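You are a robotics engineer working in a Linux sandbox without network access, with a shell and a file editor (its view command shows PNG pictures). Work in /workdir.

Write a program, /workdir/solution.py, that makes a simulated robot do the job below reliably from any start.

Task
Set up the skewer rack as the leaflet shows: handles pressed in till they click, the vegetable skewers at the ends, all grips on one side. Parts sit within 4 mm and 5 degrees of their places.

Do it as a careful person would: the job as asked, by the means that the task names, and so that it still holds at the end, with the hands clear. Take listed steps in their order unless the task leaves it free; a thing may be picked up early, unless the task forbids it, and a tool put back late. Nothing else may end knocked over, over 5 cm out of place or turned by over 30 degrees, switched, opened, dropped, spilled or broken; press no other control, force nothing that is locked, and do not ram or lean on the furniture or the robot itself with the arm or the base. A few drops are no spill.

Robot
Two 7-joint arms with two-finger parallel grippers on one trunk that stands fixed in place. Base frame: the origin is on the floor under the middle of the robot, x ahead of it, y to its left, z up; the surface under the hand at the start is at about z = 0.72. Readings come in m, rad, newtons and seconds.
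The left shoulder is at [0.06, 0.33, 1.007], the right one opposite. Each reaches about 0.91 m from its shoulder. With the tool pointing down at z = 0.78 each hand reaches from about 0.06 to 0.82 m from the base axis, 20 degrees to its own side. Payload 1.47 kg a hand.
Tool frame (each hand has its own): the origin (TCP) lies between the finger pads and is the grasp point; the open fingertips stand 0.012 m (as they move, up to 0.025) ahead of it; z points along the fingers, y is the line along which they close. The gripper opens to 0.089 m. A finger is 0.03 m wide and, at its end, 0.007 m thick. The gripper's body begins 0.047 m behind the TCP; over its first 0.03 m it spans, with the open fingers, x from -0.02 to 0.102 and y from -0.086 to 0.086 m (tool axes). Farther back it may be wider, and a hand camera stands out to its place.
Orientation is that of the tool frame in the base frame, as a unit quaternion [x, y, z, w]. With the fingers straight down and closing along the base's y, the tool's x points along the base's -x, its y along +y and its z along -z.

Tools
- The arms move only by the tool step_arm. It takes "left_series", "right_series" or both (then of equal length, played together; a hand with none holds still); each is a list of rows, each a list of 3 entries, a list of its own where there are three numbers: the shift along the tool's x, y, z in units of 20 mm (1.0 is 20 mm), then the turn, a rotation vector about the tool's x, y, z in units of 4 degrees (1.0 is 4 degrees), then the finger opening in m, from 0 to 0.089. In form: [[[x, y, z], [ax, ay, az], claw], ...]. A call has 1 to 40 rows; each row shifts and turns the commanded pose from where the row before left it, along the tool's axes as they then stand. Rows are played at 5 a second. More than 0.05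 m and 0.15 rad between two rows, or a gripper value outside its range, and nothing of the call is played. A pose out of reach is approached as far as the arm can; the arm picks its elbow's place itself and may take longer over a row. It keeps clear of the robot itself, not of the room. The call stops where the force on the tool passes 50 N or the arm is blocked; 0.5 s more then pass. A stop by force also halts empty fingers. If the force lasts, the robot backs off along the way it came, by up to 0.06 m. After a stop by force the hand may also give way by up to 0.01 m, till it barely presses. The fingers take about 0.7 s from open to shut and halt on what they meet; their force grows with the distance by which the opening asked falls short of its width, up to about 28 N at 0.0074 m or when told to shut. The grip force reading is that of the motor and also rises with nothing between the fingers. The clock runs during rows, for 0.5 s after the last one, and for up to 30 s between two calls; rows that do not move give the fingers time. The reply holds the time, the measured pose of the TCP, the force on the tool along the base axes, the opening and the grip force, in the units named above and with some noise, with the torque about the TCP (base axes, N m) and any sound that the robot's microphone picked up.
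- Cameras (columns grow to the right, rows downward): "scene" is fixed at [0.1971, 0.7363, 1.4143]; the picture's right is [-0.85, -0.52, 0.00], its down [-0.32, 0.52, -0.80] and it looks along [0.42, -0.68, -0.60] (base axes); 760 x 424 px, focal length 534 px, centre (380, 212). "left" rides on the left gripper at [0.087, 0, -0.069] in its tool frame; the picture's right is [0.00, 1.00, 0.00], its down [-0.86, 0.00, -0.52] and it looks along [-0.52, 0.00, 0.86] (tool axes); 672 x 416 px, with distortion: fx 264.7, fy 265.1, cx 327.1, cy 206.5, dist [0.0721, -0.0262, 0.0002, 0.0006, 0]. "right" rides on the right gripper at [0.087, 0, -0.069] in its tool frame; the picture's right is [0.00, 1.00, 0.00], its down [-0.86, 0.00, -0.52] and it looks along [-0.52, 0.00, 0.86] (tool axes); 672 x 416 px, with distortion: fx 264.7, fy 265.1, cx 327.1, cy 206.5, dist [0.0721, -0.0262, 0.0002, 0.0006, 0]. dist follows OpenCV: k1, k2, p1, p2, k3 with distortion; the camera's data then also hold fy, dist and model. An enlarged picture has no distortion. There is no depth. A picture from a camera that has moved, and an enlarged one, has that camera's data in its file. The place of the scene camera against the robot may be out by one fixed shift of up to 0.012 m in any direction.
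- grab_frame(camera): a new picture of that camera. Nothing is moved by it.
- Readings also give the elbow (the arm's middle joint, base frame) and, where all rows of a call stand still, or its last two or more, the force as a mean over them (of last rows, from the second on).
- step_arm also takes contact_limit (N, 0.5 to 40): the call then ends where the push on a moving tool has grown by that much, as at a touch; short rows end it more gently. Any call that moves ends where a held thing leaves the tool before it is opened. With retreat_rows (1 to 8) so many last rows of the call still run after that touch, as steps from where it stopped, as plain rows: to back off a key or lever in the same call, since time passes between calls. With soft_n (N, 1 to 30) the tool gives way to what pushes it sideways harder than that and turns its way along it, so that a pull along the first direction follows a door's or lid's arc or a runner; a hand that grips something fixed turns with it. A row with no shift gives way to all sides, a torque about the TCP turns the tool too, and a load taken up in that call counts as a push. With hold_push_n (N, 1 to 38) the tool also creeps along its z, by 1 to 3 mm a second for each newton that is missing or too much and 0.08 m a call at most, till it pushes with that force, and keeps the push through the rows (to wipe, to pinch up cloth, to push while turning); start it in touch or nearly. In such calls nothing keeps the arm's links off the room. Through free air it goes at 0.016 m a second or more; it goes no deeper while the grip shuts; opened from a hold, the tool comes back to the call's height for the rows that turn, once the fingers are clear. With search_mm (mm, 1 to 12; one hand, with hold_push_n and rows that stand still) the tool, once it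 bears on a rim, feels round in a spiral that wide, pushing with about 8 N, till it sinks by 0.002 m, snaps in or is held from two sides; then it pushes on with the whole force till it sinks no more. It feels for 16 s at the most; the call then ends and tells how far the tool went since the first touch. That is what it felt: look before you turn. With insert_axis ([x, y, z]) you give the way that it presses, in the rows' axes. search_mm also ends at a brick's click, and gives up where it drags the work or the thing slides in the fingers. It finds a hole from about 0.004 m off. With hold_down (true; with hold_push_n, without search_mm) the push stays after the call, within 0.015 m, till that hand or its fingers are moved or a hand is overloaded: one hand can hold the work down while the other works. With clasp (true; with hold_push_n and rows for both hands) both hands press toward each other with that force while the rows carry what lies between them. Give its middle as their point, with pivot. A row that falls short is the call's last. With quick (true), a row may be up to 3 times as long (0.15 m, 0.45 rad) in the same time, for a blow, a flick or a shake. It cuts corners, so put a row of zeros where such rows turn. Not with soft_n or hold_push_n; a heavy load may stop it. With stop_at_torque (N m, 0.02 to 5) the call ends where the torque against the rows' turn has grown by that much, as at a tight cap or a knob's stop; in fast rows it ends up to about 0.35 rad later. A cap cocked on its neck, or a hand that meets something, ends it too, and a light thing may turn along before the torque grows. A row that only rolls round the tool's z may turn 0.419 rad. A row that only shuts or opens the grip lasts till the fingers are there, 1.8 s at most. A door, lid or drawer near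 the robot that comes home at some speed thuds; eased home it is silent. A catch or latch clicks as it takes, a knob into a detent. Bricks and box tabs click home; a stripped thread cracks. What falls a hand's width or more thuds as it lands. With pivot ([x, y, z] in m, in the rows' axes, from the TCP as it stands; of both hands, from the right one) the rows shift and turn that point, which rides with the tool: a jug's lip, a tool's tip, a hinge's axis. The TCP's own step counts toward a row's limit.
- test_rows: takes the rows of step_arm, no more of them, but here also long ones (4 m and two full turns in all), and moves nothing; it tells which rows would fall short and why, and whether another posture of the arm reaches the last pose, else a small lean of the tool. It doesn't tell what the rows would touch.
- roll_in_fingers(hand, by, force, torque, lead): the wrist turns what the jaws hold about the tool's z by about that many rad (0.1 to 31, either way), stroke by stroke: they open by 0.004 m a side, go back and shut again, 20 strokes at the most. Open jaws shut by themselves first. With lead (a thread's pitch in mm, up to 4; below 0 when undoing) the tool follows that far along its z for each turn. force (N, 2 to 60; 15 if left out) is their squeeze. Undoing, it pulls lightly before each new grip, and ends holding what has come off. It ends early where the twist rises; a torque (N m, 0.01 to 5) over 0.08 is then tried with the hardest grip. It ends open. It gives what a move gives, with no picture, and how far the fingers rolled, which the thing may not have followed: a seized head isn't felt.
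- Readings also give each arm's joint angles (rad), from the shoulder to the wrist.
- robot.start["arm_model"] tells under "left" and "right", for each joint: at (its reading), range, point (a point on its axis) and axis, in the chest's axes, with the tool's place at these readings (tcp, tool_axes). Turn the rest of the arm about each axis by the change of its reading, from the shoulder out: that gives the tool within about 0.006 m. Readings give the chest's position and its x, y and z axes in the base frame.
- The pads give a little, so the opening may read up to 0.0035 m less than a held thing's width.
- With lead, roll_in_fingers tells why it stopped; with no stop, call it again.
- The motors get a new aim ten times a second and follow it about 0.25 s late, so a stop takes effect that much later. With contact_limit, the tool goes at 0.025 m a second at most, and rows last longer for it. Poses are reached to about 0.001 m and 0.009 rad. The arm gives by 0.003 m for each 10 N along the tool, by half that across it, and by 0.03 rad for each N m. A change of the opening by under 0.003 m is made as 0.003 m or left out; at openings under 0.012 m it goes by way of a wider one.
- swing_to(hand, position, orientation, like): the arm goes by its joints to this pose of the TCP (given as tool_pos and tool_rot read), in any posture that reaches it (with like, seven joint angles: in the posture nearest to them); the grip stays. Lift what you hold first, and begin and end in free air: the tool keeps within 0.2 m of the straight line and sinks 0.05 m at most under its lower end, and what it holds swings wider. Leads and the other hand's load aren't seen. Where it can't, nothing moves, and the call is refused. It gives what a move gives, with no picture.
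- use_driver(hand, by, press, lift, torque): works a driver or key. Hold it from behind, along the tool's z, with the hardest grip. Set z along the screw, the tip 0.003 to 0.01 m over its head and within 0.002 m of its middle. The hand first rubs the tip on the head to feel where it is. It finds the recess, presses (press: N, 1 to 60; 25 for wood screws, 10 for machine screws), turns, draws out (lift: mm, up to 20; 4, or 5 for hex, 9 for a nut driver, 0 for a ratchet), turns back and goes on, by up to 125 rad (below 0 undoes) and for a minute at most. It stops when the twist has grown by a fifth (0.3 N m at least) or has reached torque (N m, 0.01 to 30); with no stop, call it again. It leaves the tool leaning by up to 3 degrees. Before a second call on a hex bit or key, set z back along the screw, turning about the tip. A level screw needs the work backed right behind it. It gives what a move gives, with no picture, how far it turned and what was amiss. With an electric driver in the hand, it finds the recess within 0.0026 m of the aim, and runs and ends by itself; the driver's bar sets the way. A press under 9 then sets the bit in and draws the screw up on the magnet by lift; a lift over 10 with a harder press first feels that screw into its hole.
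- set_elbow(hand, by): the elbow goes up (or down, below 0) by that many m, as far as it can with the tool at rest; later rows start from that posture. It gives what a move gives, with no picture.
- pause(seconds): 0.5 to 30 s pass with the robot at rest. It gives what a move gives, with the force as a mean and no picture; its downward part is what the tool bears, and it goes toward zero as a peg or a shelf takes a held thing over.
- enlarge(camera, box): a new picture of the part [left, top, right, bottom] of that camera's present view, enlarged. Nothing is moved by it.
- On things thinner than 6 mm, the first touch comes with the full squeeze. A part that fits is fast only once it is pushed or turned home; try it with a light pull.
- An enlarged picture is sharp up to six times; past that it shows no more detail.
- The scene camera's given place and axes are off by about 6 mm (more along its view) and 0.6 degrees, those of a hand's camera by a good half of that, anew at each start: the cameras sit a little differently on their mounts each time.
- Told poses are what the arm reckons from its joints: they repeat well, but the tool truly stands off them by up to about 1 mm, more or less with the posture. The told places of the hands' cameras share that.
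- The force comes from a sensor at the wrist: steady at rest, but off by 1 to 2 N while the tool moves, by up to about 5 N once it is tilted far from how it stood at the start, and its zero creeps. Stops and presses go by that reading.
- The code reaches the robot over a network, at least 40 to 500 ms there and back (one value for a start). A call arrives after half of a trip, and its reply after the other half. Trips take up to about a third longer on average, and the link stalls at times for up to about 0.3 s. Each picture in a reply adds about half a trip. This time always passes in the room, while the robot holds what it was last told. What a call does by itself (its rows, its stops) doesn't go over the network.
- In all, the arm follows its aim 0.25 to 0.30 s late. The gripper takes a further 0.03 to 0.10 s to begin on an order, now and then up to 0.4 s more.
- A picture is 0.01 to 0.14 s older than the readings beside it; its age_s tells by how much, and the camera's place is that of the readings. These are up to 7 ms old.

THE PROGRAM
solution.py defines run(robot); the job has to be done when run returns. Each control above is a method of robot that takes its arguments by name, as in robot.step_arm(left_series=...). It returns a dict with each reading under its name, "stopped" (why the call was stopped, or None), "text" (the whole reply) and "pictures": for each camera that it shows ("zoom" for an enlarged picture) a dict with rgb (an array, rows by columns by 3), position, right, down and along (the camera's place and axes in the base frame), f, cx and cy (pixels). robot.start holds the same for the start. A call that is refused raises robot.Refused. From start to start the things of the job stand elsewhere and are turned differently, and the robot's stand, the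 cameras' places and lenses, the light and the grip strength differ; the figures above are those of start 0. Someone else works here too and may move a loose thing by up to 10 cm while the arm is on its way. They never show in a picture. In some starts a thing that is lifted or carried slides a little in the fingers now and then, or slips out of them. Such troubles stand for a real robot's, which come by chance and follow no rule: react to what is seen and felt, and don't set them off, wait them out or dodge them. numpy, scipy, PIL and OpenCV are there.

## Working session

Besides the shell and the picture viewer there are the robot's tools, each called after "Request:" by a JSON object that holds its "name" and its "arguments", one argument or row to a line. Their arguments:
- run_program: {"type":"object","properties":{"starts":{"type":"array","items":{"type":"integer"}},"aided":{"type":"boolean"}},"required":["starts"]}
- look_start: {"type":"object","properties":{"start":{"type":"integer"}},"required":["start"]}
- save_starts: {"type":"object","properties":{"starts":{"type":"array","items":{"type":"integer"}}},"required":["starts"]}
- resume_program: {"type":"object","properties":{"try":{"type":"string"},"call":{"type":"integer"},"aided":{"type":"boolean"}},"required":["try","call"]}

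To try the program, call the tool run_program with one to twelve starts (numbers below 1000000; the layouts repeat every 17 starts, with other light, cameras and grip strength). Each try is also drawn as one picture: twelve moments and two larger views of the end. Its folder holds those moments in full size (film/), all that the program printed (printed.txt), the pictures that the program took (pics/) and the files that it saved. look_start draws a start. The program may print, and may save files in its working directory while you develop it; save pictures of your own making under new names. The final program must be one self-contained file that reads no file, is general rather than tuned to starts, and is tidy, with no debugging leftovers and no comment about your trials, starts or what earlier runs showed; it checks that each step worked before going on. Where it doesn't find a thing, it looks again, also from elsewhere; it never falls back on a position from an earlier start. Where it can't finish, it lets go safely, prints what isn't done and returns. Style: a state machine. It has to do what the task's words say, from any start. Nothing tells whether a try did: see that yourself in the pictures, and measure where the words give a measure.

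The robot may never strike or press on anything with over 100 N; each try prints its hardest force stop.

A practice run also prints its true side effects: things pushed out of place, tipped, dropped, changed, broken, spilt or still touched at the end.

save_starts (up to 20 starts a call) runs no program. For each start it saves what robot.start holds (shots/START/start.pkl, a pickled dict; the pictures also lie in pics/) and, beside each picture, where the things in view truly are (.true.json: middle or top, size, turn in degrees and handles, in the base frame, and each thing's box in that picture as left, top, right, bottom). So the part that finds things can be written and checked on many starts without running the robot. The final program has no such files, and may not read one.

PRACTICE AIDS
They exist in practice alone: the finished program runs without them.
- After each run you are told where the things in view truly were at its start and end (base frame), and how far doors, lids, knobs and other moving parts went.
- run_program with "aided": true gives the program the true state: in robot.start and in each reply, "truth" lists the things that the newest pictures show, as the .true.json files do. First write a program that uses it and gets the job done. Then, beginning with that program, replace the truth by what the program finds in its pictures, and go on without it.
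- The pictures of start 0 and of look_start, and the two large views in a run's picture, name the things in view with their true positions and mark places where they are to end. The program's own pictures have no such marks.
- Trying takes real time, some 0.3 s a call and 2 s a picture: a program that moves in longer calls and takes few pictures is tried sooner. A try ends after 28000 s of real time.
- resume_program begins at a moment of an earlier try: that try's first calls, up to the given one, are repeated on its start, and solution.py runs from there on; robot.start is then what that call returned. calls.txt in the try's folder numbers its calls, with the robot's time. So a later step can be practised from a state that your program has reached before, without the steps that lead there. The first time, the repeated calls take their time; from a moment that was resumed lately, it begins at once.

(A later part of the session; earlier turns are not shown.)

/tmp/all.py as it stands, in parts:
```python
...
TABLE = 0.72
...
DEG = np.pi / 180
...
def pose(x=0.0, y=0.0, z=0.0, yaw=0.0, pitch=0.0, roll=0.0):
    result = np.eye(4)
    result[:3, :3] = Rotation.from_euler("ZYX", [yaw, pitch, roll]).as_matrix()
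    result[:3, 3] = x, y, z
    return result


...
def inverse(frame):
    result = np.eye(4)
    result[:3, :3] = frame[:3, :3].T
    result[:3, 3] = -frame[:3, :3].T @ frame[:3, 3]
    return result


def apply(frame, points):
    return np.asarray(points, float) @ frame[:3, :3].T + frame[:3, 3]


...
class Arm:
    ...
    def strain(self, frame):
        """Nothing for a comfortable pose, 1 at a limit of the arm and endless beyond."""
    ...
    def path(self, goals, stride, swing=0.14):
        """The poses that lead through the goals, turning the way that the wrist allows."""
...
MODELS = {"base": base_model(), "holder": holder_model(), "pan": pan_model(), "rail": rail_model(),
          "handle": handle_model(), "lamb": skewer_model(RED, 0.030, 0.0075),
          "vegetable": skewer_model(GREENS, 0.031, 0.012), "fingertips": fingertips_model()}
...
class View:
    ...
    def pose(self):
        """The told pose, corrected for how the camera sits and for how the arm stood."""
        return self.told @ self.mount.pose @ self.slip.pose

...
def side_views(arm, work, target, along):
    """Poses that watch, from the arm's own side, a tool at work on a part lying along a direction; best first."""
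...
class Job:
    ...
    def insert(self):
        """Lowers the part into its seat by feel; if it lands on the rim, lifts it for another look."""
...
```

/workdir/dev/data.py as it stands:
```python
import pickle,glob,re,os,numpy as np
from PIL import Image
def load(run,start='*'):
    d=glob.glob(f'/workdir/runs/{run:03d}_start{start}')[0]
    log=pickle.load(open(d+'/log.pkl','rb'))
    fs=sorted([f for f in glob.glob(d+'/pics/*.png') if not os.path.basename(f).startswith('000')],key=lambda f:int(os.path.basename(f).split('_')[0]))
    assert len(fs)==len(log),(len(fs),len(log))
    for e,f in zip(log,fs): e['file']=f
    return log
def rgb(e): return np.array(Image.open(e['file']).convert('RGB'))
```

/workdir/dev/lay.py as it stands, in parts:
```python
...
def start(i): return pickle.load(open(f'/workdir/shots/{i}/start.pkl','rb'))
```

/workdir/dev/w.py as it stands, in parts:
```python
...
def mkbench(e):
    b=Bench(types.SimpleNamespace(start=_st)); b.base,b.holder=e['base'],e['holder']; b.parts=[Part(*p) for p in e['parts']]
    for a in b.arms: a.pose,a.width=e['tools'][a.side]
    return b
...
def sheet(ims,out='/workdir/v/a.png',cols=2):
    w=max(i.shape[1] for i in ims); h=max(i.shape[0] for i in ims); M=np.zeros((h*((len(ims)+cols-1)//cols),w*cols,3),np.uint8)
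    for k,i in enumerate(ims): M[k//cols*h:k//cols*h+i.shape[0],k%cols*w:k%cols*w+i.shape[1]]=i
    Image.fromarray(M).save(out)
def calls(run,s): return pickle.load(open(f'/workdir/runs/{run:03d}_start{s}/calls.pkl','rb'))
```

```bash
cd /workdir && for s in 71 74 75 80; do echo "=== $s"; sed -n '/approach.*lamb/,$p' runs/030_start$s/out.txt | grep -v "track\|measure\|surveyed\|sits\|width\|  grasp\|hold pitch\|  insert\|^survey t\|height\|search base\|^recover\|^seek\|  reach\|  tip_over\|^approach" | sed 's/\[(\[.*//' | cut -c1-150 | awk '!(/likeliest/ && (n++%2==0))' | head -70; done
```

```text
=== 71
      heard thud t 340.4
carry: INJECTED u 0.59
    DROP lamb from [0.596, -0.204, 0.737] tool [0.596, -0.118, 0.926] 
    #69 likeliest 0.65 err [ 0.8 -4.2  2.4] yaw 89.3 tilt 0.3/90 cpu 155
     right relay False hold [ 4.7 -1.3 19.1] [-0.1  0.1 -1. ] tilt 9
grasp: the fingers met something above the lamb skewer
    #79 likeliest 0.65 err [ 0.7 -4.1  1.8] yaw 89.2 tilt 0.6/90 cpu 273
     right relay False hold [-0.9  2.8 20.2] [ 0.1 -0.1 -1. ] tilt 11
     TIP 45 right push [-1.  -0.9  3.3] h 1.7
carry: INJECTED u 0.41
    DROP lamb from [0.593, -0.29, 0.737] tool [0.586, -0.231, 0.925] 
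    #99 likeliest 0.62 err [ 1.1 -3.7  1.7] yaw -0.0 tilt 1.1/180 cpu 406
     right relay False hold [ 3.5  4.3 20.3] [-0.1 -0.2 -1. ] tilt 12
     TIP -39 right push [-0.2  0.1  1. ] h 3.3
carry: INJECTED u 0.87
    DROP lamb from [0.591, -0.332, 0.737] tool [0.532, -0.055, 0.816] 
    #119 likeliest 0.61 err [-0.1 -0.7  0.9] yaw -0.3 tilt 1.0/0 cpu 544
    #126 search lamb [0.52, 0.53, 0.65, 0.4] ['err [-0.3 -6.2  0.1] yaw -0.4 tilt 0.1/0']
    #134 search vegetable [0.7, 0.7, 0.42, 0.43, 0.54] ['err [-1.6 -5.5  0. ] yaw 0.0 tilt 0.0/0', 'err [-0.2 -3.8 -0.4] yaw -0.8 tilt 0.1/0']
carry: INJECTED u 0.24
    DROP vegetable from [0.593, -0.251, 0.737] tool [0.596, -0.251, 0.925] 
    #147 likeliest 0.64 err [ 1.5 -3.7  0.8] yaw -0.8 tilt 1.2/0 cpu 707
     right relay False hold [-0.9  2.8 20.2] [ 0.1 -0.1 -1. ] tilt 12
     TIP 39 right push [-1.1  0.3  2. ] h 2.1
carry: INJECTED u 0.28
    DROP vegetable from [0.59, -0.371, 0.737] tool [0.578, -0.334, 0.924] 
    #167 likeliest 0.64 err [ 1.3 -3.8  0.6] yaw -0.3 tilt 1.4/0 cpu 848
     right relay False hold [ 3.2  0.  17. ] [-0.1 -0.  -1. ] tilt 4
     TIP -45 right push [-0.3  0.1 -0.2] h 3.1
finish t=1562 call 567 
The skewer rack is set up.
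JUDGE BAD p1.0 r1.7/0/4 r1.1/0/3 h0.6 h1.1 l-0.7 l-1.9/0/180 l-2.6 l-2.0 v-0.9 v-2.6
cpu 873
=== 74
carry: INJECTED u 0.86
    DROP lamb from [0.571, -0.141, 0.737] tool [0.645, -0.061, 0.82] 
    #74 likeliest 0.63 err [-0.   0.1  1.6] yaw 0.3 tilt 1.4/0 cpu 159
carry: INJECTED u 0.90
    DROP lamb from [0.568, -0.226, 0.737] tool [0.611, -0.05, 0.816] 
    #93 likeliest 0.62 err [0.1 0.4 1.1] yaw -0.3 tilt 3.7/0 cpu 300
      heard thud t 804.4
carry: INJECTED u 0.48
    DROP lamb from [0.566, -0.269, 0.737] tool [0.574, -0.168, 0.926] 
    #112 likeliest 0.69 err [1.2 0.1 1.5] yaw -1.1 tilt 3.7/6 cpu 441
     right relay False hold [ 4.7 -1.3 19.1] [-0.1  0.1 -1. ] tilt 8
     TIP -45 right push [-0.4 -0.2  1.1] h 1.8
    #122 search lamb [0.62, 0.54, 0.69, 0.3] ['err [ 0.   0.6 -0. ] yaw 0.4 tilt 0.0/0']
    #130 search vegetable [0.78, 0.73, 0.49, 0.29, 0.46] ['err [-0.4 -0.2 -0.1] yaw -1.0 tilt 0.1/0', 'err [-0.2 -0.5 -0.3] yaw -1.6 tilt 0.2/0']
carry: INJECTED u 0.11
    DROP vegetable from [0.567, -0.195, 0.737] tool [0.569, -0.194, 0.852] 
    #143 likeliest 0.67 err [ 0.7 -0.4  0.6] yaw -0.4 tilt 0.3/0 cpu 593
     right relay False hold [ 2.  0. 16.] [ 0. -0. -1.] tilt 1
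carry: INJECTED u 0.36
    DROP vegetable from [0.564, -0.307, 0.737] tool [0.554, -0.238, 0.926] 
    #163 likeliest 0.67 err [0.2 0.7 0.4] yaw -0.7 tilt 0.1/0 cpu 736
     right relay False hold [ 3.3 -1.3 18.2] [-0.1  0.1 -1. ] tilt 6
     TIP -45 right push [-0.3  0.   1.1] h 1.6
let_go: the right arm fell short of [ 0.5 -0.   0.9]
give_up t=1515 call 574 
finish t=1515 call 574 
finish: the right arm fell short of [ 0.5 -0.3  1. ]
The skewer rack is set up.
judge the right arm fell short of [ 0.5 -0.3  1. ]
judge the right arm fell short of [0.6 0.1 1. ]
Traceback (most recent call last):
  File "solution.py", line 1952, in run
    job.run(); job.now='judge'; _judge(tap,job)
                                ~~~~~~^^^^^^^^^
  File "solution.py", line 1879, in _judge
    job.bench.park(arm)
    ~~~~~~~~~~~~~~^^^^^
  File "solution.py", line 1181, in park
    arm.travel(goal, slack=0.05)
    ~~~~~~~~~~^^^^^^^^^^^^^^^^^^
  File "solution.py", line 240, in travel
    self.go(*self.route(goal), **options)
    ~~~~~~~^^^^^^^^^^^^^^^^^^^^^^^^^^^^^^
  File "solution.py", line 237, in go
    raise Setback(f"the {self.side} arm fell short of {goals[-1][:3, 3].round(3)}")
<run_path>.Setback: the right arm fell short of [ 0.5 -0.3  1. ]
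CRASH t: 1532.5
left_tool_pos: [0.5246, 0.3328, 0.9844]
left_tool_rot: [0.744, -0.668, 0.0, -0.003]
left_wrist_force: [-0.1, 0.2, -0.4]
left_ft_torque: [-0.04, -0.02, -0.01]
left_finger_force: 0.1
left_joint angles: [1.122, 1.463, -2.086, 1.906, 1.278, 2.005, -2.34]
left_elbow: [0.2261,
cpu 741
=== 75
carry: INJECTED u 0.29
    DROP lamb from [0.603, -0.132, 0.737] tool [0.607, -0.128, 0.926] 
    #69 likeliest 0.68 err [0.  1.5 0.9] yaw 0.3 tilt 1.4/0 cpu 155
     right relay False hold [ 3.4 -2.7 19.3] [-0.1  0.1 -1. ] tilt 10
     TIP -45 right push [-0.9  0.   0.7] h 3.0
carry: INJECTED u 0.18
    DROP lamb from [0.615, -0.216, 0.737] tool [0.618, -0.217, 0.91] 
    #89 likeliest 0.68 err [0.7 1.6 1. ] yaw -0.1 tilt 0.7/0 cpu 286
     right relay False hold [ 4.9 -2.8 20.2] [-0.1  0.1 -1. ] tilt 11
     TIP -45 right push [0.4 0.1 2.1] h 1.9
carry: INJECTED u 0.76
    DROP lamb from [0.621, -0.257, 0.737] tool [0.574, -0.039, 0.926] 
    #109 likeliest 0.59 err [-0.1 -0.1  0.5] yaw 89.8 tilt 4.7/90 cpu 418
     right relay False hold [ 4.9 -2.8 20.2] [-0.1  0.1 -1. ] tilt 8
     TIP -45 right push [0.1 0.3 0.7] h 1.1
    #124 search vegetable [0.77, 0.72, 0.45, 0.47, 0.33] ['err [-0.3  0.5 -0.3] yaw 0.4 tilt 0.1/0', 'err [ 0.7  0.8 -0.3] yaw 0.8 tilt 0.0/0']
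      heard thud t 997.9
carry: INJECTED u 0.43
    DROP vegetable from [0.61, -0.176, 0.737] tool [0.633, -0.134, 0.926] 
    #137 likeliest 0.67 err [0.9 1.3 1.4] yaw -0.4 tilt 0.3/180 cpu 568
     right relay False hold [-2.2 -1.4 19.9] [ 0.2  0.1 -1. ] tilt 13
grasp: the fingers met something above the vegetable skewer
    #147 likeliest 0.67 err [1.1 1.3 1. ] yaw -0.4 tilt 0.4/180 cpu 703
     right relay False hold [-2.2 -1.4 19.9] [ 0.2  0.1 -1. ] tilt 13
grasp: the fingers met something above the vegetable skewer
    #157 likeliest 0.67 err [1.1 1.4 1. ] yaw -0.4 tilt 0.7/180 cpu 835
     right relay False hold [ 2.  -1.2 17.2] [ 0.   0.1 -1. ] tilt 4
align: the base is not where it was
survey: the lamb skewer is not in its seat
survey: the lamb skewer is not in its seat
check: the base is not where it was
    #187 likeliest 0.58 err [-1.8 -0.6  2. ] yaw 0.5 tilt 0.3/0 cpu 1013
     right relay False hold [ 4.7 -1.3 19.1] [-0.1  0.1 -1. ] tilt 9
     TIP -45 right push [-0.2 -2.4 -5.2] h -0.4
check: the lamb skewer does not seem to sit in its seat
survey: the lamb skewer is not in its seat
survey: the lamb skewer is not in its seat
survey: the lamb skewer is not in its seat
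survey: the vegetable skewer is not in its seat
    #221 likeliest 0.57 err [-2.  -0.2  2. ] yaw -0.3 tilt 1.8/0 cpu 1189
     right relay False hold [ 0.6  2.7 19.3] [ 0.1 -0.1 -1. ] tilt 7
align: the base is not where it was
    #247 likeliest 0.61 err [-1.4 -0.9  2.3] yaw -0.0 tilt 0.4/0 cpu 1299
     right relay False hold [ 4.9 -2.8 20.2] [-0.1  0.1 -1. ] tilt 11
     TIP -45 right push [ 0.  -0.1  1.2] h 3.0
    #258 likeliest 0.59 err [-2.1 -0.5  2. ] yaw 0.3 tilt 0.3/180 cpu 1403
     right relay False hold [ 2.  0. 16.] [ 0. -0. -1.] tilt 0
    #269 likeliest 0.56 err [-1.6 -1.2  1. ] yaw -16.7 tilt 4.2/106 cpu 1506
     right relay False hold [ 0.8  0.  17. ] [ 0.1 -0.  -1. ] tilt 1
align: the base is not where it was
    #287 likeliest 0.60 err [-2.  -0.5  1.5] yaw -0.0 tilt 0.4/180 cpu 1627
     right relay False hold [ 2.   1.2 17.2] [ 0.  -0.1 -1. ] tilt 4
carry: INJECTED u 0.84
    DROP vegetable from [0.627, -0.296, 0.737] tool [0.506, -0.036, 0.924] 
    #307 likeliest 0.57 err [-1.4 -0.6  3.2] yaw -0.1 tilt 4.8/4 cpu 1753
     right relay False hold [ 2.  0. 16.] [ 0. -0. -1.] tilt 5
finish t=3103 call 1021 
The skewer rack is set up.
JUDGE BAD p2.2 r1.7/0/4 r2.4/0/4 h0.6 h0.6 l-0.4 l0.6 l-0.5/0/180 l1.0/0/90 v0.4/1/180 v2.5
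cpu 1778
=== 80
carry: INJECTED u 0.62
    DROP lamb from [0.559, -0.12, 0.737] tool [0.623, -0.068, 0.926] 
    #69 likeliest 0.60 err [-0.3 -0.2 -0.6] yaw 7.0 tilt 25.9/29 cpu 162
     right relay False hold [ 3.4 -2.7 19.3] [-0.1  0.1 -1. ] tilt 22
     TIP -39 right push [0.5 0.1 1.6] h 1.8
grasp: the fingers met something above the lamb skewer
      heard thud t 599.6
carry: INJECTED u 0.28
    DROP lamb from [0.563, -0.204, 0.737] tool [0.566, -0.19, 0.941] 
    #95 likeliest 0.63 err [ 0.7 -0.3  0.1] yaw 0.3 tilt 0.3/0 cpu 303
     right relay False hold [ 4.9 -2.8 20.2] [-0.1  0.1 -1. ] tilt 11
     TIP -39 right push [-0.1  0.1  0.9] h 1.1
carry: INJECTED u 0.53
    DROP lamb from [0.566, -0.247, 0.737] tool [0.576, -0.142, 0.926] 
    #117 likeliest 0.67 err [ 0.3 -0.7  0.8] yaw -0.2 tilt 3.5/6 cpu 440
reach: the hand met something above the lamb skewer
    #127 likeliest 0.66 err [ 0.6 -0.6  0.6] yaw -0.1 tilt 3.5/6 cpu 571
     right relay False hold [ 4.9 -2.8 20.2] [-0.1  0.1 -1. ] tilt 9
grasp: the fingers met something above the lamb skewer
    #137 likeliest 0.66 err [ 0.2 -0.8 -0.2] yaw 0.0 tilt 3.8/6 cpu 700
     right relay False hold [ 2.  -5.8 20.1] [ 0.   0.3 -1. ] tilt 17
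     TIP -39 right push [0.3 0.3 1.1] h 1.3
    #152 search vegetable [0.74, 0.7, 0.44, 0.44, 0.28] ['err [-0.3 -0.8 -0.2] yaw 0.6 tilt 0.1/0', 'err [ 0.1 -0.3 -0.1] yaw -0.7 tilt 0.1/0']
carry: INJECTED u 0.10
    DROP vegetable from [0.562, -0.19, 0.737] tool [0.562, -0.189, 0.881] 
    #165 likeliest 0.66 err [ 0.1 -0.2 -0.5] yaw -0.3 tilt 1.4/0 cpu 839
     right relay False hold [ 2.   1.2 17.2] [ 0.  -0.1 -1. ] tilt 3
carry: INJECTED u 0.23
    DROP vegetable from [0.567, -0.286, 0.737] tool [0.567, -0.278, 0.925] 
    #185 likeliest 0.66 err [ 0.8  0.3 -0.2] yaw -0.5 tilt 0.4/0 cpu 973
     right relay False hold [ 2.  -5.8 20.1] [ 0.   0.3 -1. ] tilt 16
     TIP -39 right push [0.1 0.3 0.8] h 1.2
finish t=1768 call 626 
The skewer rack is set up.
JUDGE ok p1.0 r1.7/0/4 r1.4/0/2 h0.9 h0.7 l0.9 l1.0 l2.2 l0.7 v0.7 v1.6
cpu 998
```

```bash
cd /workdir && cat > /tmp/v.py <<'E'
import sys; sys.path.insert(0,'/workdir/dev')
from w import *
ims=[]
for s,ks in ((69,(109,110,111,115)),(67,(153,154,155,163))):
    L=load(30,s)
    for k in ks: ims.append(cv2.resize(rgb(L[k]),None,fx=0.8,fy=0.8))
sheet(ims,cols=2)
E
python /tmp/v.py; python - <<'E'
import pickle
for s,a,b in ((69,349,356),(67,477,484),(74,568,580)):
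    C=pickle.load(open(f'/workdir/runs/030_start{s}/calls.pkl','rb'))
    for i in range(a,b):
        n,k,r=C[i]; print(s,i,n,len(k.get('right_series',[])),k.get('contact_limit'),r.get('right_tool_pos'),r.get('right_width'),r.get('right_wrist_force'),(r.get('stopped') or '')[:60], r.get('right_joint angles') if s==74 else '')
print(C[574][2]['text'][-700:])
E
```

```text
69 349 step_arm 19 None [0.4999, -0.1652, 0.9139] 0.0885 [-0.2, 1.0, 0.2]  
69 350 enlarge 0 None None None None  
69 351 step_arm 27 None [0.5319, -0.2094, 0.8437] 0.0276 [-0.4, 1.0, 0.4]  
69 352 step_arm 14 4 [0.5318, -0.2098, 0.783] 0.0276 [-0.3, 1.0, 0.2]  
69 353 step_arm 2 None [0.5263, -0.2077, 0.7844] 0.0276 [-0.2, 0.7, 0.3]  
69 354 step_arm 8 4 [0.5268, -0.2081, 0.7535] 0.0276 [-0.2, 1.3, 0.6]  
69 355 step_arm 1 None [0.5269, -0.2086, 0.7531] 0.0111 [0.3, 0.1, 0.1]  
67 477 step_arm 19 None [0.5404, -0.1449, 0.9136] 0.0888 [-0.2, -0.5, 0.3]  
67 478 enlarge 0 None None None None  
67 479 step_arm 24 None [0.5657, -0.1755, 0.8474] 0.028 [-0.6, -1.0, 0.7]  
67 480 step_arm 14 4 [0.5649, -0.175, 0.7869] 0.028 [-0.7, -1.1, 0.3]  
67 481 step_arm 2 None [0.5598, -0.1728, 0.7866] 0.028 [-0.7, -0.9, 0.8]  
67 482 step_arm 8 4 [0.5622, -0.1731, 0.7574] 0.028 [-0.6, -1.0, 0.9] stopped in row 8 (right hand): the force on the tool changed 
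67 483 step_arm 3 None [0.5615, -0.1734, 0.7586] 0.028 [-0.6, -0.9, 0.7]  
74 568 step_arm 5 None [0.4887, -0.0071, 0.8283] 0.0228 [0.7, 0.0, -0.5]  [2.962, -0.812, -1.908, 2.082, -1.604, 1.386, 0.602]
74 569 step_arm 5 None [0.4887, -0.0071, 0.8283] 0.0228 [0.7, -0.1, -0.4]  [2.962, -0.812, -1.908, 2.082, -1.604, 1.386, 0.602]
74 570 step_arm 1 None [0.4887, -0.0071, 0.8283] 0.0228 [0.7, 0.0, -0.4]  [2.962, -0.812, -1.908, 2.082, -1.604, 1.386, 0.602]
74 571 step_arm 6 None [0.4887, -0.0071, 0.8283] 0.0228 [0.8, 0.0, -0.5]  [2.962, -0.812, -1.908, 2.082, -1.604, 1.386, 0.602]
74 572 step_arm 5 None [0.4887, -0.0071, 0.8283] 0.0228 [0.8, 0.0, -0.4]  [2.962, -0.812, -1.908, 2.082, -1.604, 1.386, 0.602]
74 573 step_arm 5 None [0.4887, -0.0072, 0.8283] 0.0228 [0.7, 0.0, -0.3]  [2.962, -0.812, -1.908, 2.082, -1.604, 1.386, 0.602]
74 574 step_arm 0 None [0.4887, -0.0071, 0.8283] 0.0228 [0.5, -0.1, -0.3]  [2.962, -0.812, -1.908, 2.082, -1.604, 1.386, 0.602]
74 575 step_arm 12 None [0.488, -0.0081, 0.845] 0.0228 [0.5, 0.1, -0.8]  [2.934, -0.784, -1.869, 2.084, -1.573, 1.391, 0.576]
74 576 step_arm 11 None [0.4887, -0.0108, 0.8463] 0.0228 [1.1, -0.3, -0.6]  [2.923, -0.78, -1.864, 2.087, -1.566, 1.389, 0.564]
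74 577 step_arm 12 None [0.4885, -0.0108, 0.8461] 0.0228 [0.8, 0.0, -0.7]  [2.923, -0.782, -1.864, 2.086, -1.566, 1.389, 0.564]
74 578 step_arm 11 None [0.4886, -0.0108, 0.8461] 0.0228 [0.8, -0.1, -0.6]  [2.923, -0.782, -1.864, 2.086, -1.566, 1.389, 0.564]
74 579 step_arm 0 None [0.4886, -0.0108, 0.8461] 0.0228 [0.7, 0.0, -0.6]  [2.923, -0.782, -1.864, 2.086, -1.566, 1.389, 0.564]
left_wrist_force: [0.2, 0.3, 0.0]
left_ft_torque: [-0.06, 0.03, -0.01]
left_width: 0.0884
left_finger_force: 0.1
left_joint angles: [1.117, 1.457, -2.082, 1.895, 1.276, 2.012, -2.339]
left_elbow: [0.2281, 0.091, 1.066]
right_tool_pos: [0.4887, -0.0071, 0.8283]
right_tool_rot: [0.765, 0.541, 0.177, 0.3]
right_wrist_force: [0.5, -0.1, -0.3]
right_ft_torque: [0.01, 0.01, 0.01]
right_width: 0.0228
right_finger_force: 0.1
right_joint angles: [2.962, -0.812, -1.908, 2.082, -1.604, 1.386, 0.602]
right_elbow: [0.2899, -0.3211, 1.1961]
left joints allow a turn about the tool's z of: [0.698, -0.175]
chest position: [0.0001, 0.0001, 1.007]
chest axes: [[1.0, 0.0, 0.0], [0.0, 1.0, 0.0], [0.0, 0.0, 1.0]]
```

View /workdir/v/a.png

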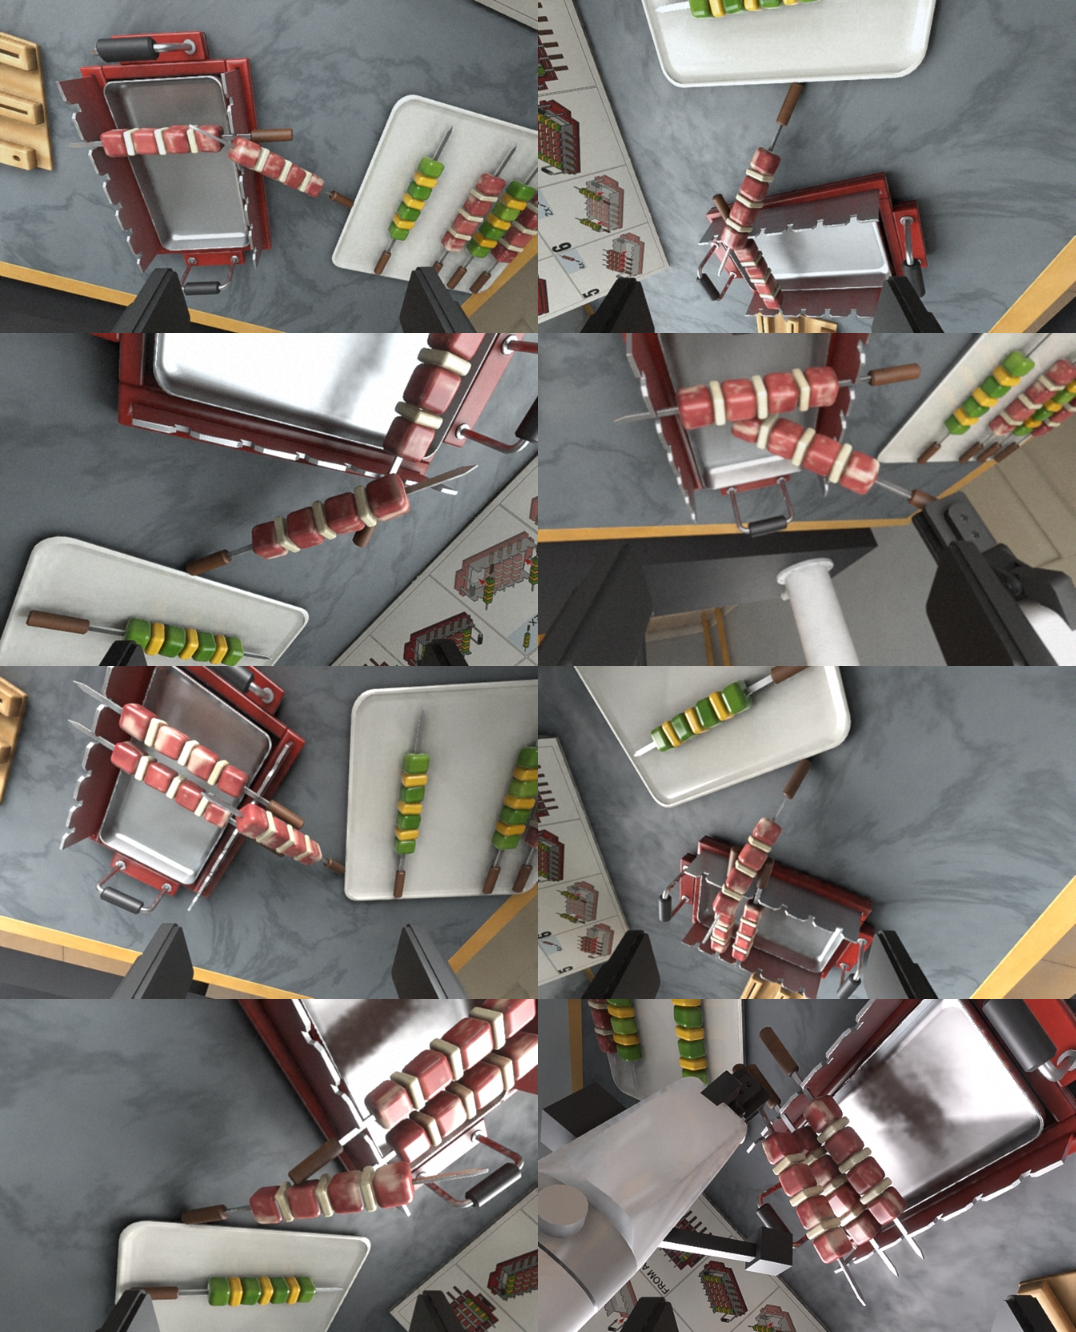

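```bash
cd /workdir && python - <<'E'
import pickle
C=pickle.load(open('/workdir/runs/030_start74/calls.pkl','rb'))
for i in list(range(548,570))+[575,576]:
    n,k,r=C[i]
    if n!='step_arm': continue
    extra=[l for l in r['text'].split('\n') if not l.startswith(('t:','left_','right_','chest','left joints'))]
    print(i,len(k.get('right_series',[])),r.get('right_tool_pos'),r['right_joint angles'],r['right_elbow'],r['left_tool_pos'],extra)
st=pickle.load(open('/workdir/shots/0/start.pkl','rb')); print([j['range'] for j in st['arm_model']['right']['joints']] if 'joints' in st['arm_model']['right'] else st['arm_model']['right'])
E
cat > /tmp/p.py <<'E'
import sys; sys.path.insert(0,'/workdir/dev')
from w import *
L=load(30,78); e=L[102]; b=mkbench(e); print(e['tag'],e['worker'])
place=b.base@e['seat']; tg=np.r_[apply(place,MODELS['lamb'].corners).mean(0)[:2],TABLE+0.045]
for rolls in ((0,),(0,45),(0,-45),(0,39),(0,-39)):
    W=[place@pose(roll=r*DEG)@inverse(e['held']) for r in rolls]
    print(rolls,len(side_views(b.right,W,tg,place[:3,0])),b.left.strain(W[-1]),W[-1][:3,3],W[-1][:3,2])
E
python /tmp/p.py
```

```text
548 5 [0.4887, -0.0071, 0.8283] [2.962, -0.812, -1.908, 2.082, -1.604, 1.386, 0.602] [0.2899, -0.3211, 1.1961] [0.4424, 0.2306, 1.0022] ['right hand out of reach, approached as far as the arm can: row 1 (row 1: the arm would meet the other arm; short by 0.015 m and 0.0 rad)', "right joints allow a turn about the tool's z of: [2.443, -3.665]"]
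549 5 [0.4887, -0.0071, 0.8283] [2.962, -0.812, -1.908, 2.082, -1.604, 1.386, 0.602] [0.2899, -0.3211, 1.1961] [0.4424, 0.2306, 1.0022] ['right hand out of reach, approached as far as the arm can: row 1 (row 1: the arm would meet the other arm; short by 0.015 m and 0.0 rad)', "right joints allow a turn about the tool's z of: [2.443, -3.665]"]
550 1 [0.4887, -0.0071, 0.8283] [2.962, -0.812, -1.908, 2.082, -1.604, 1.386, 0.602] [0.2899, -0.3211, 1.1961] [0.4424, 0.2306, 1.0022] ["right joints allow a turn about the tool's z of: [2.443, -3.665]"]
551 6 [0.4887, -0.0071, 0.8283] [2.962, -0.812, -1.908, 2.082, -1.604, 1.386, 0.602] [0.2899, -0.3211, 1.1961] [0.4424, 0.2306, 1.0022] ['right hand out of reach, approached as far as the arm can: row 1 (row 1: the arm would meet the other arm; short by 0.003 m and 0.0 rad)', "right joints allow a turn about the tool's z of: [2.443, -3.665]"]
552 5 [0.4887, -0.0071, 0.8283] [2.962, -0.812, -1.908, 2.082, -1.604, 1.386, 0.602] [0.2899, -0.3211, 1.1961] [0.4424, 0.2306, 1.0022] ['right hand out of reach, approached as far as the arm can: row 1 (row 1: the arm would meet the other arm; short by 0.015 m and 0.0 rad)', "right joints allow a turn about the tool's z of: [2.443, -3.665]"]
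553 5 [0.4887, -0.0071, 0.8283] [2.962, -0.812, -1.908, 2.082, -1.604, 1.386, 0.602] [0.2899, -0.3211, 1.1961] [0.4424, 0.2306, 1.0022] ['right hand out of reach, approached as far as the arm can: row 1 (row 1: the arm would meet the other arm; short by 0.015 m and 0.0 rad)', "right joints allow a turn about the tool's z of: [2.443, -3.665]"]
554 1 [0.4887, -0.0071, 0.8283] [2.962, -0.812, -1.908, 2.082, -1.604, 1.386, 0.602] [0.2899, -0.3211, 1.1961] [0.4424, 0.2306, 1.0022] ["right joints allow a turn about the tool's z of: [2.443, -3.665]"]
555 6 [0.4887, -0.0071, 0.8283] [2.962, -0.812, -1.908, 2.082, -1.604, 1.386, 0.602] [0.2899, -0.3211, 1.1961] [0.4424, 0.2306, 1.0022] ['right hand out of reach, approached as far as the arm can: row 1 (row 1: the arm would meet the other arm; short by 0.003 m and 0.0 rad)', "right joints allow a turn about the tool's z of: [2.443, -3.665]"]
556 5 [0.4887, -0.0071, 0.8283] [2.962, -0.812, -1.908, 2.082, -1.604, 1.386, 0.602] [0.2899, -0.3211, 1.1961] [0.4424, 0.2306, 1.0022] ['right hand out of reach, approached as far as the arm can: row 1 (row 1: the arm would meet the other arm; short by 0.015 m and 0.0 rad)', "right joints allow a turn about the tool's z of: [2.443, -3.665]"]
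557 5 [0.4887, -0.0072, 0.8283] [2.962, -0.812, -1.908, 2.082, -1.604, 1.386, 0.602] [0.2899, -0.3211, 1.1961] [0.4424, 0.2306, 1.0022] ['right hand out of reach, approached as far as the arm can: row 1 (row 1: the arm would meet the other arm; short by 0.015 m and 0.0 rad)', "right joints allow a turn about the tool's z of: [2.443, -3.665]"]
558 1 [0.4887, -0.0072, 0.8283] [2.962, -0.812, -1.908, 2.082, -1.604, 1.386, 0.602] [0.2899, -0.3211, 1.1961] [0.4424, 0.2306, 1.0022] ["right joints allow a turn about the tool's z of: [2.443, -3.665]"]
559 6 [0.4887, -0.0071, 0.8283] [2.962, -0.812, -1.908, 2.082, -1.604, 1.386, 0.602] [0.2899, -0.3211, 1.1961] [0.4424, 0.2306, 1.0022] ['right hand out of reach, approached as far as the arm can: row 1 (row 1: the arm would meet the other arm; short by 0.003 m and 0.0 rad)', "right joints allow a turn about the tool's z of: [2.443, -3.665]"]
560 5 [0.4887, -0.0071, 0.8283] [2.962, -0.812, -1.908, 2.082, -1.604, 1.386, 0.602] [0.2899, -0.3211, 1.1961] [0.4424, 0.2306, 1.0022] ['right hand out of reach, approached as far as the arm can: row 1 (row 1: the arm would meet the other arm; short by 0.015 m and 0.0 rad)', "right joints allow a turn about the tool's z of: [2.443, -3.665]"]
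561 5 [0.4887, -0.0071, 0.8283] [2.962, -0.812, -1.908, 2.082, -1.604, 1.386, 0.602] [0.2899, -0.3211, 1.1961] [0.4424, 0.2306, 1.0022] ['right hand out of reach, approached as far as the arm can: row 1 (row 1: the arm would meet the other arm; short by 0.015 m and 0.0 rad)', "right joints allow a turn about the tool's z of: [2.443, -3.665]"]
562 1 [0.4887, -0.0071, 0.8283] [2.962, -0.812, -1.908, 2.082, -1.604, 1.386, 0.602] [0.2899, -0.3211, 1.1961] [0.4424, 0.2306, 1.0022] ["right joints allow a turn about the tool's z of: [2.443, -3.665]"]
563 6 [0.4887, -0.0071, 0.8283] [2.962, -0.812, -1.908, 2.082, -1.604, 1.386, 0.602] [0.2899, -0.3211, 1.1961] [0.4424, 0.2306, 1.0022] ['right hand out of reach, approached as far as the arm can: row 1 (row 1: the arm would meet the other arm; short by 0.003 m and 0.0 rad)', "right joints allow a turn about the tool's z of: [2.443, -3.665]"]
564 5 [0.4887, -0.0071, 0.8283] [2.962, -0.812, -1.908, 2.082, -1.604, 1.386, 0.602] [0.2899, -0.3211, 1.1961] [0.4424, 0.2306, 1.0022] ['right hand out of reach, approached as far as the arm can: row 1 (row 1: the arm would meet the other arm; short by 0.015 m and 0.0 rad)', "right joints allow a turn about the tool's z of: [2.443, -3.665]"]
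565 5 [0.4887, -0.0072, 0.8283] [2.962, -0.812, -1.908, 2.082, -1.604, 1.386, 0.602] [0.2899, -0.3211, 1.1961] [0.4424, 0.2306, 1.0022] ['right hand out of reach, approached as far as the arm can: row 1 (row 1: the arm would meet the other arm; short by 0.015 m and 0.0 rad)', "right joints allow a turn about the tool's z of: [2.443, -3.665]"]
566 1 [0.4887, -0.0071, 0.8283] [2.962, -0.812, -1.908, 2.082, -1.604, 1.386, 0.602] [0.2899, -0.3211, 1.1961] [0.4424, 0.2306, 1.0022] ["right joints allow a turn about the tool's z of: [2.443, -3.665]"]
567 6 [0.4887, -0.0071, 0.8283] [2.962, -0.812, -1.908, 2.082, -1.604, 1.386, 0.602] [0.2899, -0.3211, 1.1961] [0.4424, 0.2306, 1.0022] ['right hand out of reach, approached as far as the arm can: row 1 (row 1: the arm would meet the other arm; short by 0.003 m and 0.0 rad)', "right joints allow a turn about the tool's z of: [2.443, -3.665]"]
568 5 [0.4887, -0.0071, 0.8283] [2.962, -0.812, -1.908, 2.082, -1.604, 1.386, 0.602] [0.2899, -0.3211, 1.1961] [0.4424, 0.2306, 1.0022] ['right hand out of reach, approached as far as the arm can: row 1 (row 1: the arm would meet the other arm; short by 0.015 m and 0.0 rad)', "right joints allow a turn about the tool's z of: [2.443, -3.665]"]
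569 5 [0.4887, -0.0071, 0.8283] [2.962, -0.812, -1.908, 2.082, -1.604, 1.386, 0.602] [0.2899, -0.3211, 1.1961] [0.4424, 0.2306, 1.0022] ['right hand out of reach, approached as far as the arm can: row 1 (row 1: the arm would meet the other arm; short by 0.015 m and 0.0 rad)', "right joints allow a turn about the tool's z of: [2.443, -3.665]"]
575 12 [0.488, -0.0081, 0.845] [2.934, -0.784, -1.869, 2.084, -1.573, 1.391, 0.576] [0.284, -0.3261, 1.2029] [0.5254, 0.3321, 0.9846] ['right hand out of reach, approached as far as the arm can: row 1 (row 1: the arm would meet the other arm; short by 0.021 m and 0.0 rad)', "right joints allow a turn about the tool's z of: [2.443, -3.491]"]
576 11 [0.4887, -0.0108, 0.8463] [2.923, -0.78, -1.864, 2.087, -1.566, 1.389, 0.564] [0.2828, -0.3279, 1.2039] [0.5254, 0.332, 0.9846] ['right hand out of reach, approached as far as the arm can: row 1 (row 1: the arm would meet the other arm; short by 0.013 m and 0.035 rad)', "right joints allow a turn about the tool's z of: [2.443, -3.491]"]
{'at': [1.37846, -0.61279, -0.81716, 2.18306, -0.43895, 1.42087, -2.41047], 'range': [[-3.05433, 3.05433], [-2.02458, 2.05949], [-3.05433, 3.05433], [-0.05236, 3.15905], [-3.05433, 3.05433], [-1.65806, 3.10669], [-3.05433, 3.05433]], 'point': [[0.06, -0.33, 0.0], [0.06, -0.33, 0.0], [0.0278, -0.4954, 0.2397], [0.071, -0.4739, 0.2604], [0.3529, -0.2653, 0.279], [0.3529, -0.2653, 0.279], [0.4097, -0.2146, 0.1821]], 'axis': [[0.0, 0.0, 1.0], [-0.9816, 0.1911, 0.0], [-0.1099, -0.5645, 0.8181], [-0.5576, 0.7164, 0.4194], [0.7365, 0.66, -0.1482], [-0.6675, 0.7446, -0.001], [0.0016, 0.0001, -1.0]], 'slides': [False, False, False, False, False, False, False], 'tcp': [0.4099, -0.2146, 0.0323], 'tool_axes': [[-1.0, 0.0003, -0.0016], [0.0003, 1.0, 0.0001], [0.0016, 0.0001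, -1.0]]}
survey left
(0,) 4 0.1864599914257567 [ 0.5 -0.1  0.8] [-0.1  0.1 -1. ]
(0, 45) 4 inf [ 0.6 -0.1  0.8] [-0.8  0.1 -0.6]
(0, -45) 0 1.3237635005059842 [ 0.5 -0.1  0.8] [ 0.6  0.1 -0.8]
(0, 39) 4 inf [ 0.6 -0.1  0.8] [-0.7  0.1 -0.7]
(0, -39) 0 0.7994290099277539 [ 0.5 -0.1  0.8] [ 0.5  0.1 -0.9]
```

```bash
cd /workdir && sed -n '/#157 likeliest/,/#221 likeliest/p' runs/030_start75/out.txt | grep -v "track\|search base\|^survey t\|^recover" | cut -c1-170 | head -70; cat > /tmp/v.py <<'E'
import sys; sys.path.insert(0,'/workdir/dev')
from w import *
L=load(30,75)
ks=[k for k in range(158,215) if L[k]['tag'] in('align','check')]
print([(k,L[k]['tag'],L[k]['side']) for k in ks])
sheet([cv2.resize(rgb(L[k]),None,fx=0.6,fy=0.6) for k in ks[:12]],cols=3)
E
python /tmp/v.py
```

```text
    #157 likeliest 0.67 err [1.1 1.4 1. ] yaw -0.4 tilt 0.7/180 cpu 835
  reach t=1398 call 508 
     right relay False hold [ 2.  -1.2 17.2] [ 0.   0.1 -1. ] tilt 4
  grasp t=1436 call 510 
     width 0.0105
align: the base is not where it was
    surveyed err [-0.3  0.9  0. ] yaw 0.1 tilt 0.0/0 slips [0.9, 0.4, 1.0] sup 0.67
    sits lamb True [0.66] [ 0.6  0.9 -0.7 -2.1 -0.5 -0.7] err [-1.5 -0.5  0.1] yaw 0.4 tilt 2.2/0
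    sits lamb False [0.64] [ 3.3 -0.5 -0.6 -5.8 -0.7  0.3] err [-1.8 -0.3  0.5] yaw 0.4 tilt 5.8/0
survey: the lamb skewer is not in its seat
    surveyed err [-0.1  0.9  0. ] yaw 0.1 tilt 0.0/0 slips [1.0, 0.5, 1.2] sup 0.68
    sits lamb True [0.67] [ 0.5  0.5 -0.5 -1.6 -0.7 -0.7] err [-1.6 -0.6  0.7] yaw 0.4 tilt 1.8/0
    sits lamb True [0.55] [  2.9   2.2   1.8 -15.1   0.   -1.2] err [-1.7 -0.4  2. ] yaw -0.1 tilt 15.1/180
    sits lamb False [0.45] [ 4.6  4.7  0.1  0.1 -1.4 -1.6] err [-8.9 -1.7 -5.5] yaw 2.5 tilt 1.4/6
survey: the lamb skewer is not in its seat
    surveyed err [-0.6  1.8  0. ] yaw 0.1 tilt 0.0/0 slips [0.8, 0.3, 1.0] sup 0.67
    sits lamb True [0.65] [ 0.4  1.2  0.9 -2.2  0.  -0.7] err [-2.5 -0.6  0.9] yaw 0.4 tilt 2.2/0
    sits lamb True [0.55] [  3.    2.7   1.3 -11.6   0.1  -1.3] err [-2.5 -0.3  1.2] yaw -0.2 tilt 11.6/180
    #176 measure 0.40 moved [-2.1 -0.  -1.   0.1  0.5 -0. ] err [-1.1 -0.7 -0.4] yaw 0.0 tilt 0.6/179 | base err [-0.6  1.8  0. ] yaw 0.1 t
  insert t=1595 call 563 
     height 0.9 push [-0.1 -0.   0.1] -> let_go
check: the base is not where it was
    surveyed err [-1.  -2.1  0. ] yaw 0.0 tilt 0.0/0 slips [0.7, 0.8, 1.4] sup 0.62
    sits lamb True [0.7] [-0.1  0.3  2.2  1.4 -0.6 -0.6] err [ 0.9 -1.4  3.2] yaw -0.6 tilt 1.5/0
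    sits lamb True [0.62] [ 2.4  2.1  2.7 -4.4 -0.5 -1.1] err [ 0.8 -1.   3.6] yaw -0.1 tilt 4.5/180
    sits vegetable True [0.53] [-1.6 -0.8  0.9 -0.4 -1.3  0.5] err [ 1.2 -1.   2.9] yaw 0.5 tilt 1.3/180
seek t=1642 call 582 lamb
    #184 likeliest 0.57 err [-1.8 -1.   1.8] yaw 0.5 tilt 5.8/0 cpu 955
    #187 likeliest 0.58 err [-1.8 -0.6  2. ] yaw 0.5 tilt 0.3/0 cpu 1013
  reach t=1709 call 595 
     right relay False hold [ 4.7 -1.3 19.1] [-0.1  0.1 -1. ] tilt 9
  grasp t=1751 call 598 
     width 0.0105
    #191 measure 0.50 moved [ 2.9 -0.  -0.6 -0.  -0.7 -0.1] err [-1.6 -0.4  1.7] yaw -0.0 tilt 1.2/3 | base err [-1.  -2.1  0. ] yaw 0.0 t
    #193 measure 0.50 moved [ 2.4 -0.   0.9 -0.2  0.5 -0.3] err [ 0.6 -1.2 -0.4] yaw -0.1 tilt 0.5/3 | base err [-1.  -2.1  0. ] yaw 0.0 t
  insert t=1785 call 616 
     height 3.1 push [-1.8 -2.5  8.4] -> tip_over
  tip_over t=1800 call 627 
     TIP -45 right push [-0.2 -2.4 -5.2] h -0.4
    #195 measure 0.37 moved [-1.6 -1.8  1.3 -2.6 -3.7  2.8] err [ 2.  -4.5  2.8] yaw -4.1 tilt 4.6/4 | base err [-1.  -2.1  0. ] yaw 0.0 t
check: the lamb skewer does not seem to sit in its seat
    surveyed err [-0.7 -1.6  0. ] yaw -0.0 tilt 0.0/0 slips [1.0, 0.6, 1.2] sup 0.66
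    sits lamb False [0.7] [ 5.  -1.   1.6  2.1 -0.6  0.1] err [ 0.4 -0.9  2.6] yaw 0.1 tilt 2.2/0
survey: the lamb skewer is not in its seat
    surveyed err [-0.6 -1.4  0. ] yaw -0.0 tilt 0.0/0 slips [1.0, 0.3, 1.1] sup 0.65
    sits lamb False [0.52] [-1.8 -4.3  2.4 -2.7 -1.5  6.3] err [ 0.9 -1.2  0.4] yaw -0.7 tilt 3.1/4
survey: the lamb skewer is not in its seat
    surveyed err [-0.7 -1.5  0. ] yaw -0.1 tilt 0.0/0 slips [0.8, 0.4, 1.1] sup 0.67
    sits lamb False [0.64] [ 6.9 -0.1  1.8 -0.5 -0.2  0.2] err [ 0.8 -1.   2.2] yaw 0.1 tilt 0.5/180
survey: the lamb skewer is not in its seat
    surveyed err [-0.5 -1.8  0. ] yaw -0.0 tilt 0.0/0 slips [0.8, 0.7, 1.4] sup 0.66
    sits vegetable False [0.55] [ 3.4 -1.3  2.2  0.5 -0.3  0.3] err [-0.2 -0.9  2.6] yaw 0.3 tilt 0.6/180
survey: the vegetable skewer is not in its seat
    surveyed err [-0.6 -1.6  0. ] yaw -0.1 tilt 0.0/0 slips [1.0, 0.5, 1.1] sup 0.59
seek t=2008 call 686 lamb
    #218 likeliest 0.56 err [-1.8 -0.4  2. ] yaw -0.3 tilt 0.6/0 cpu 1138
    #221 likeliest 0.57 err [-2.  -0.2  2. ] yaw -0.3 tilt 1.8/0 cpu 1189
[(161, 'align', 'left'), (162, 'align', 'right'), (176, 'align', 'left'), (177, 'align', 'right'), (178, 'check', 'left'), (179, 'check', 'right'), (191, 'align', 'left'), (192, 'align', 'right'), (193, 'align', 'left'), (194, 'align', 'right'), (195, 'check', 'left'), (196, 'check', 'right')]
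```

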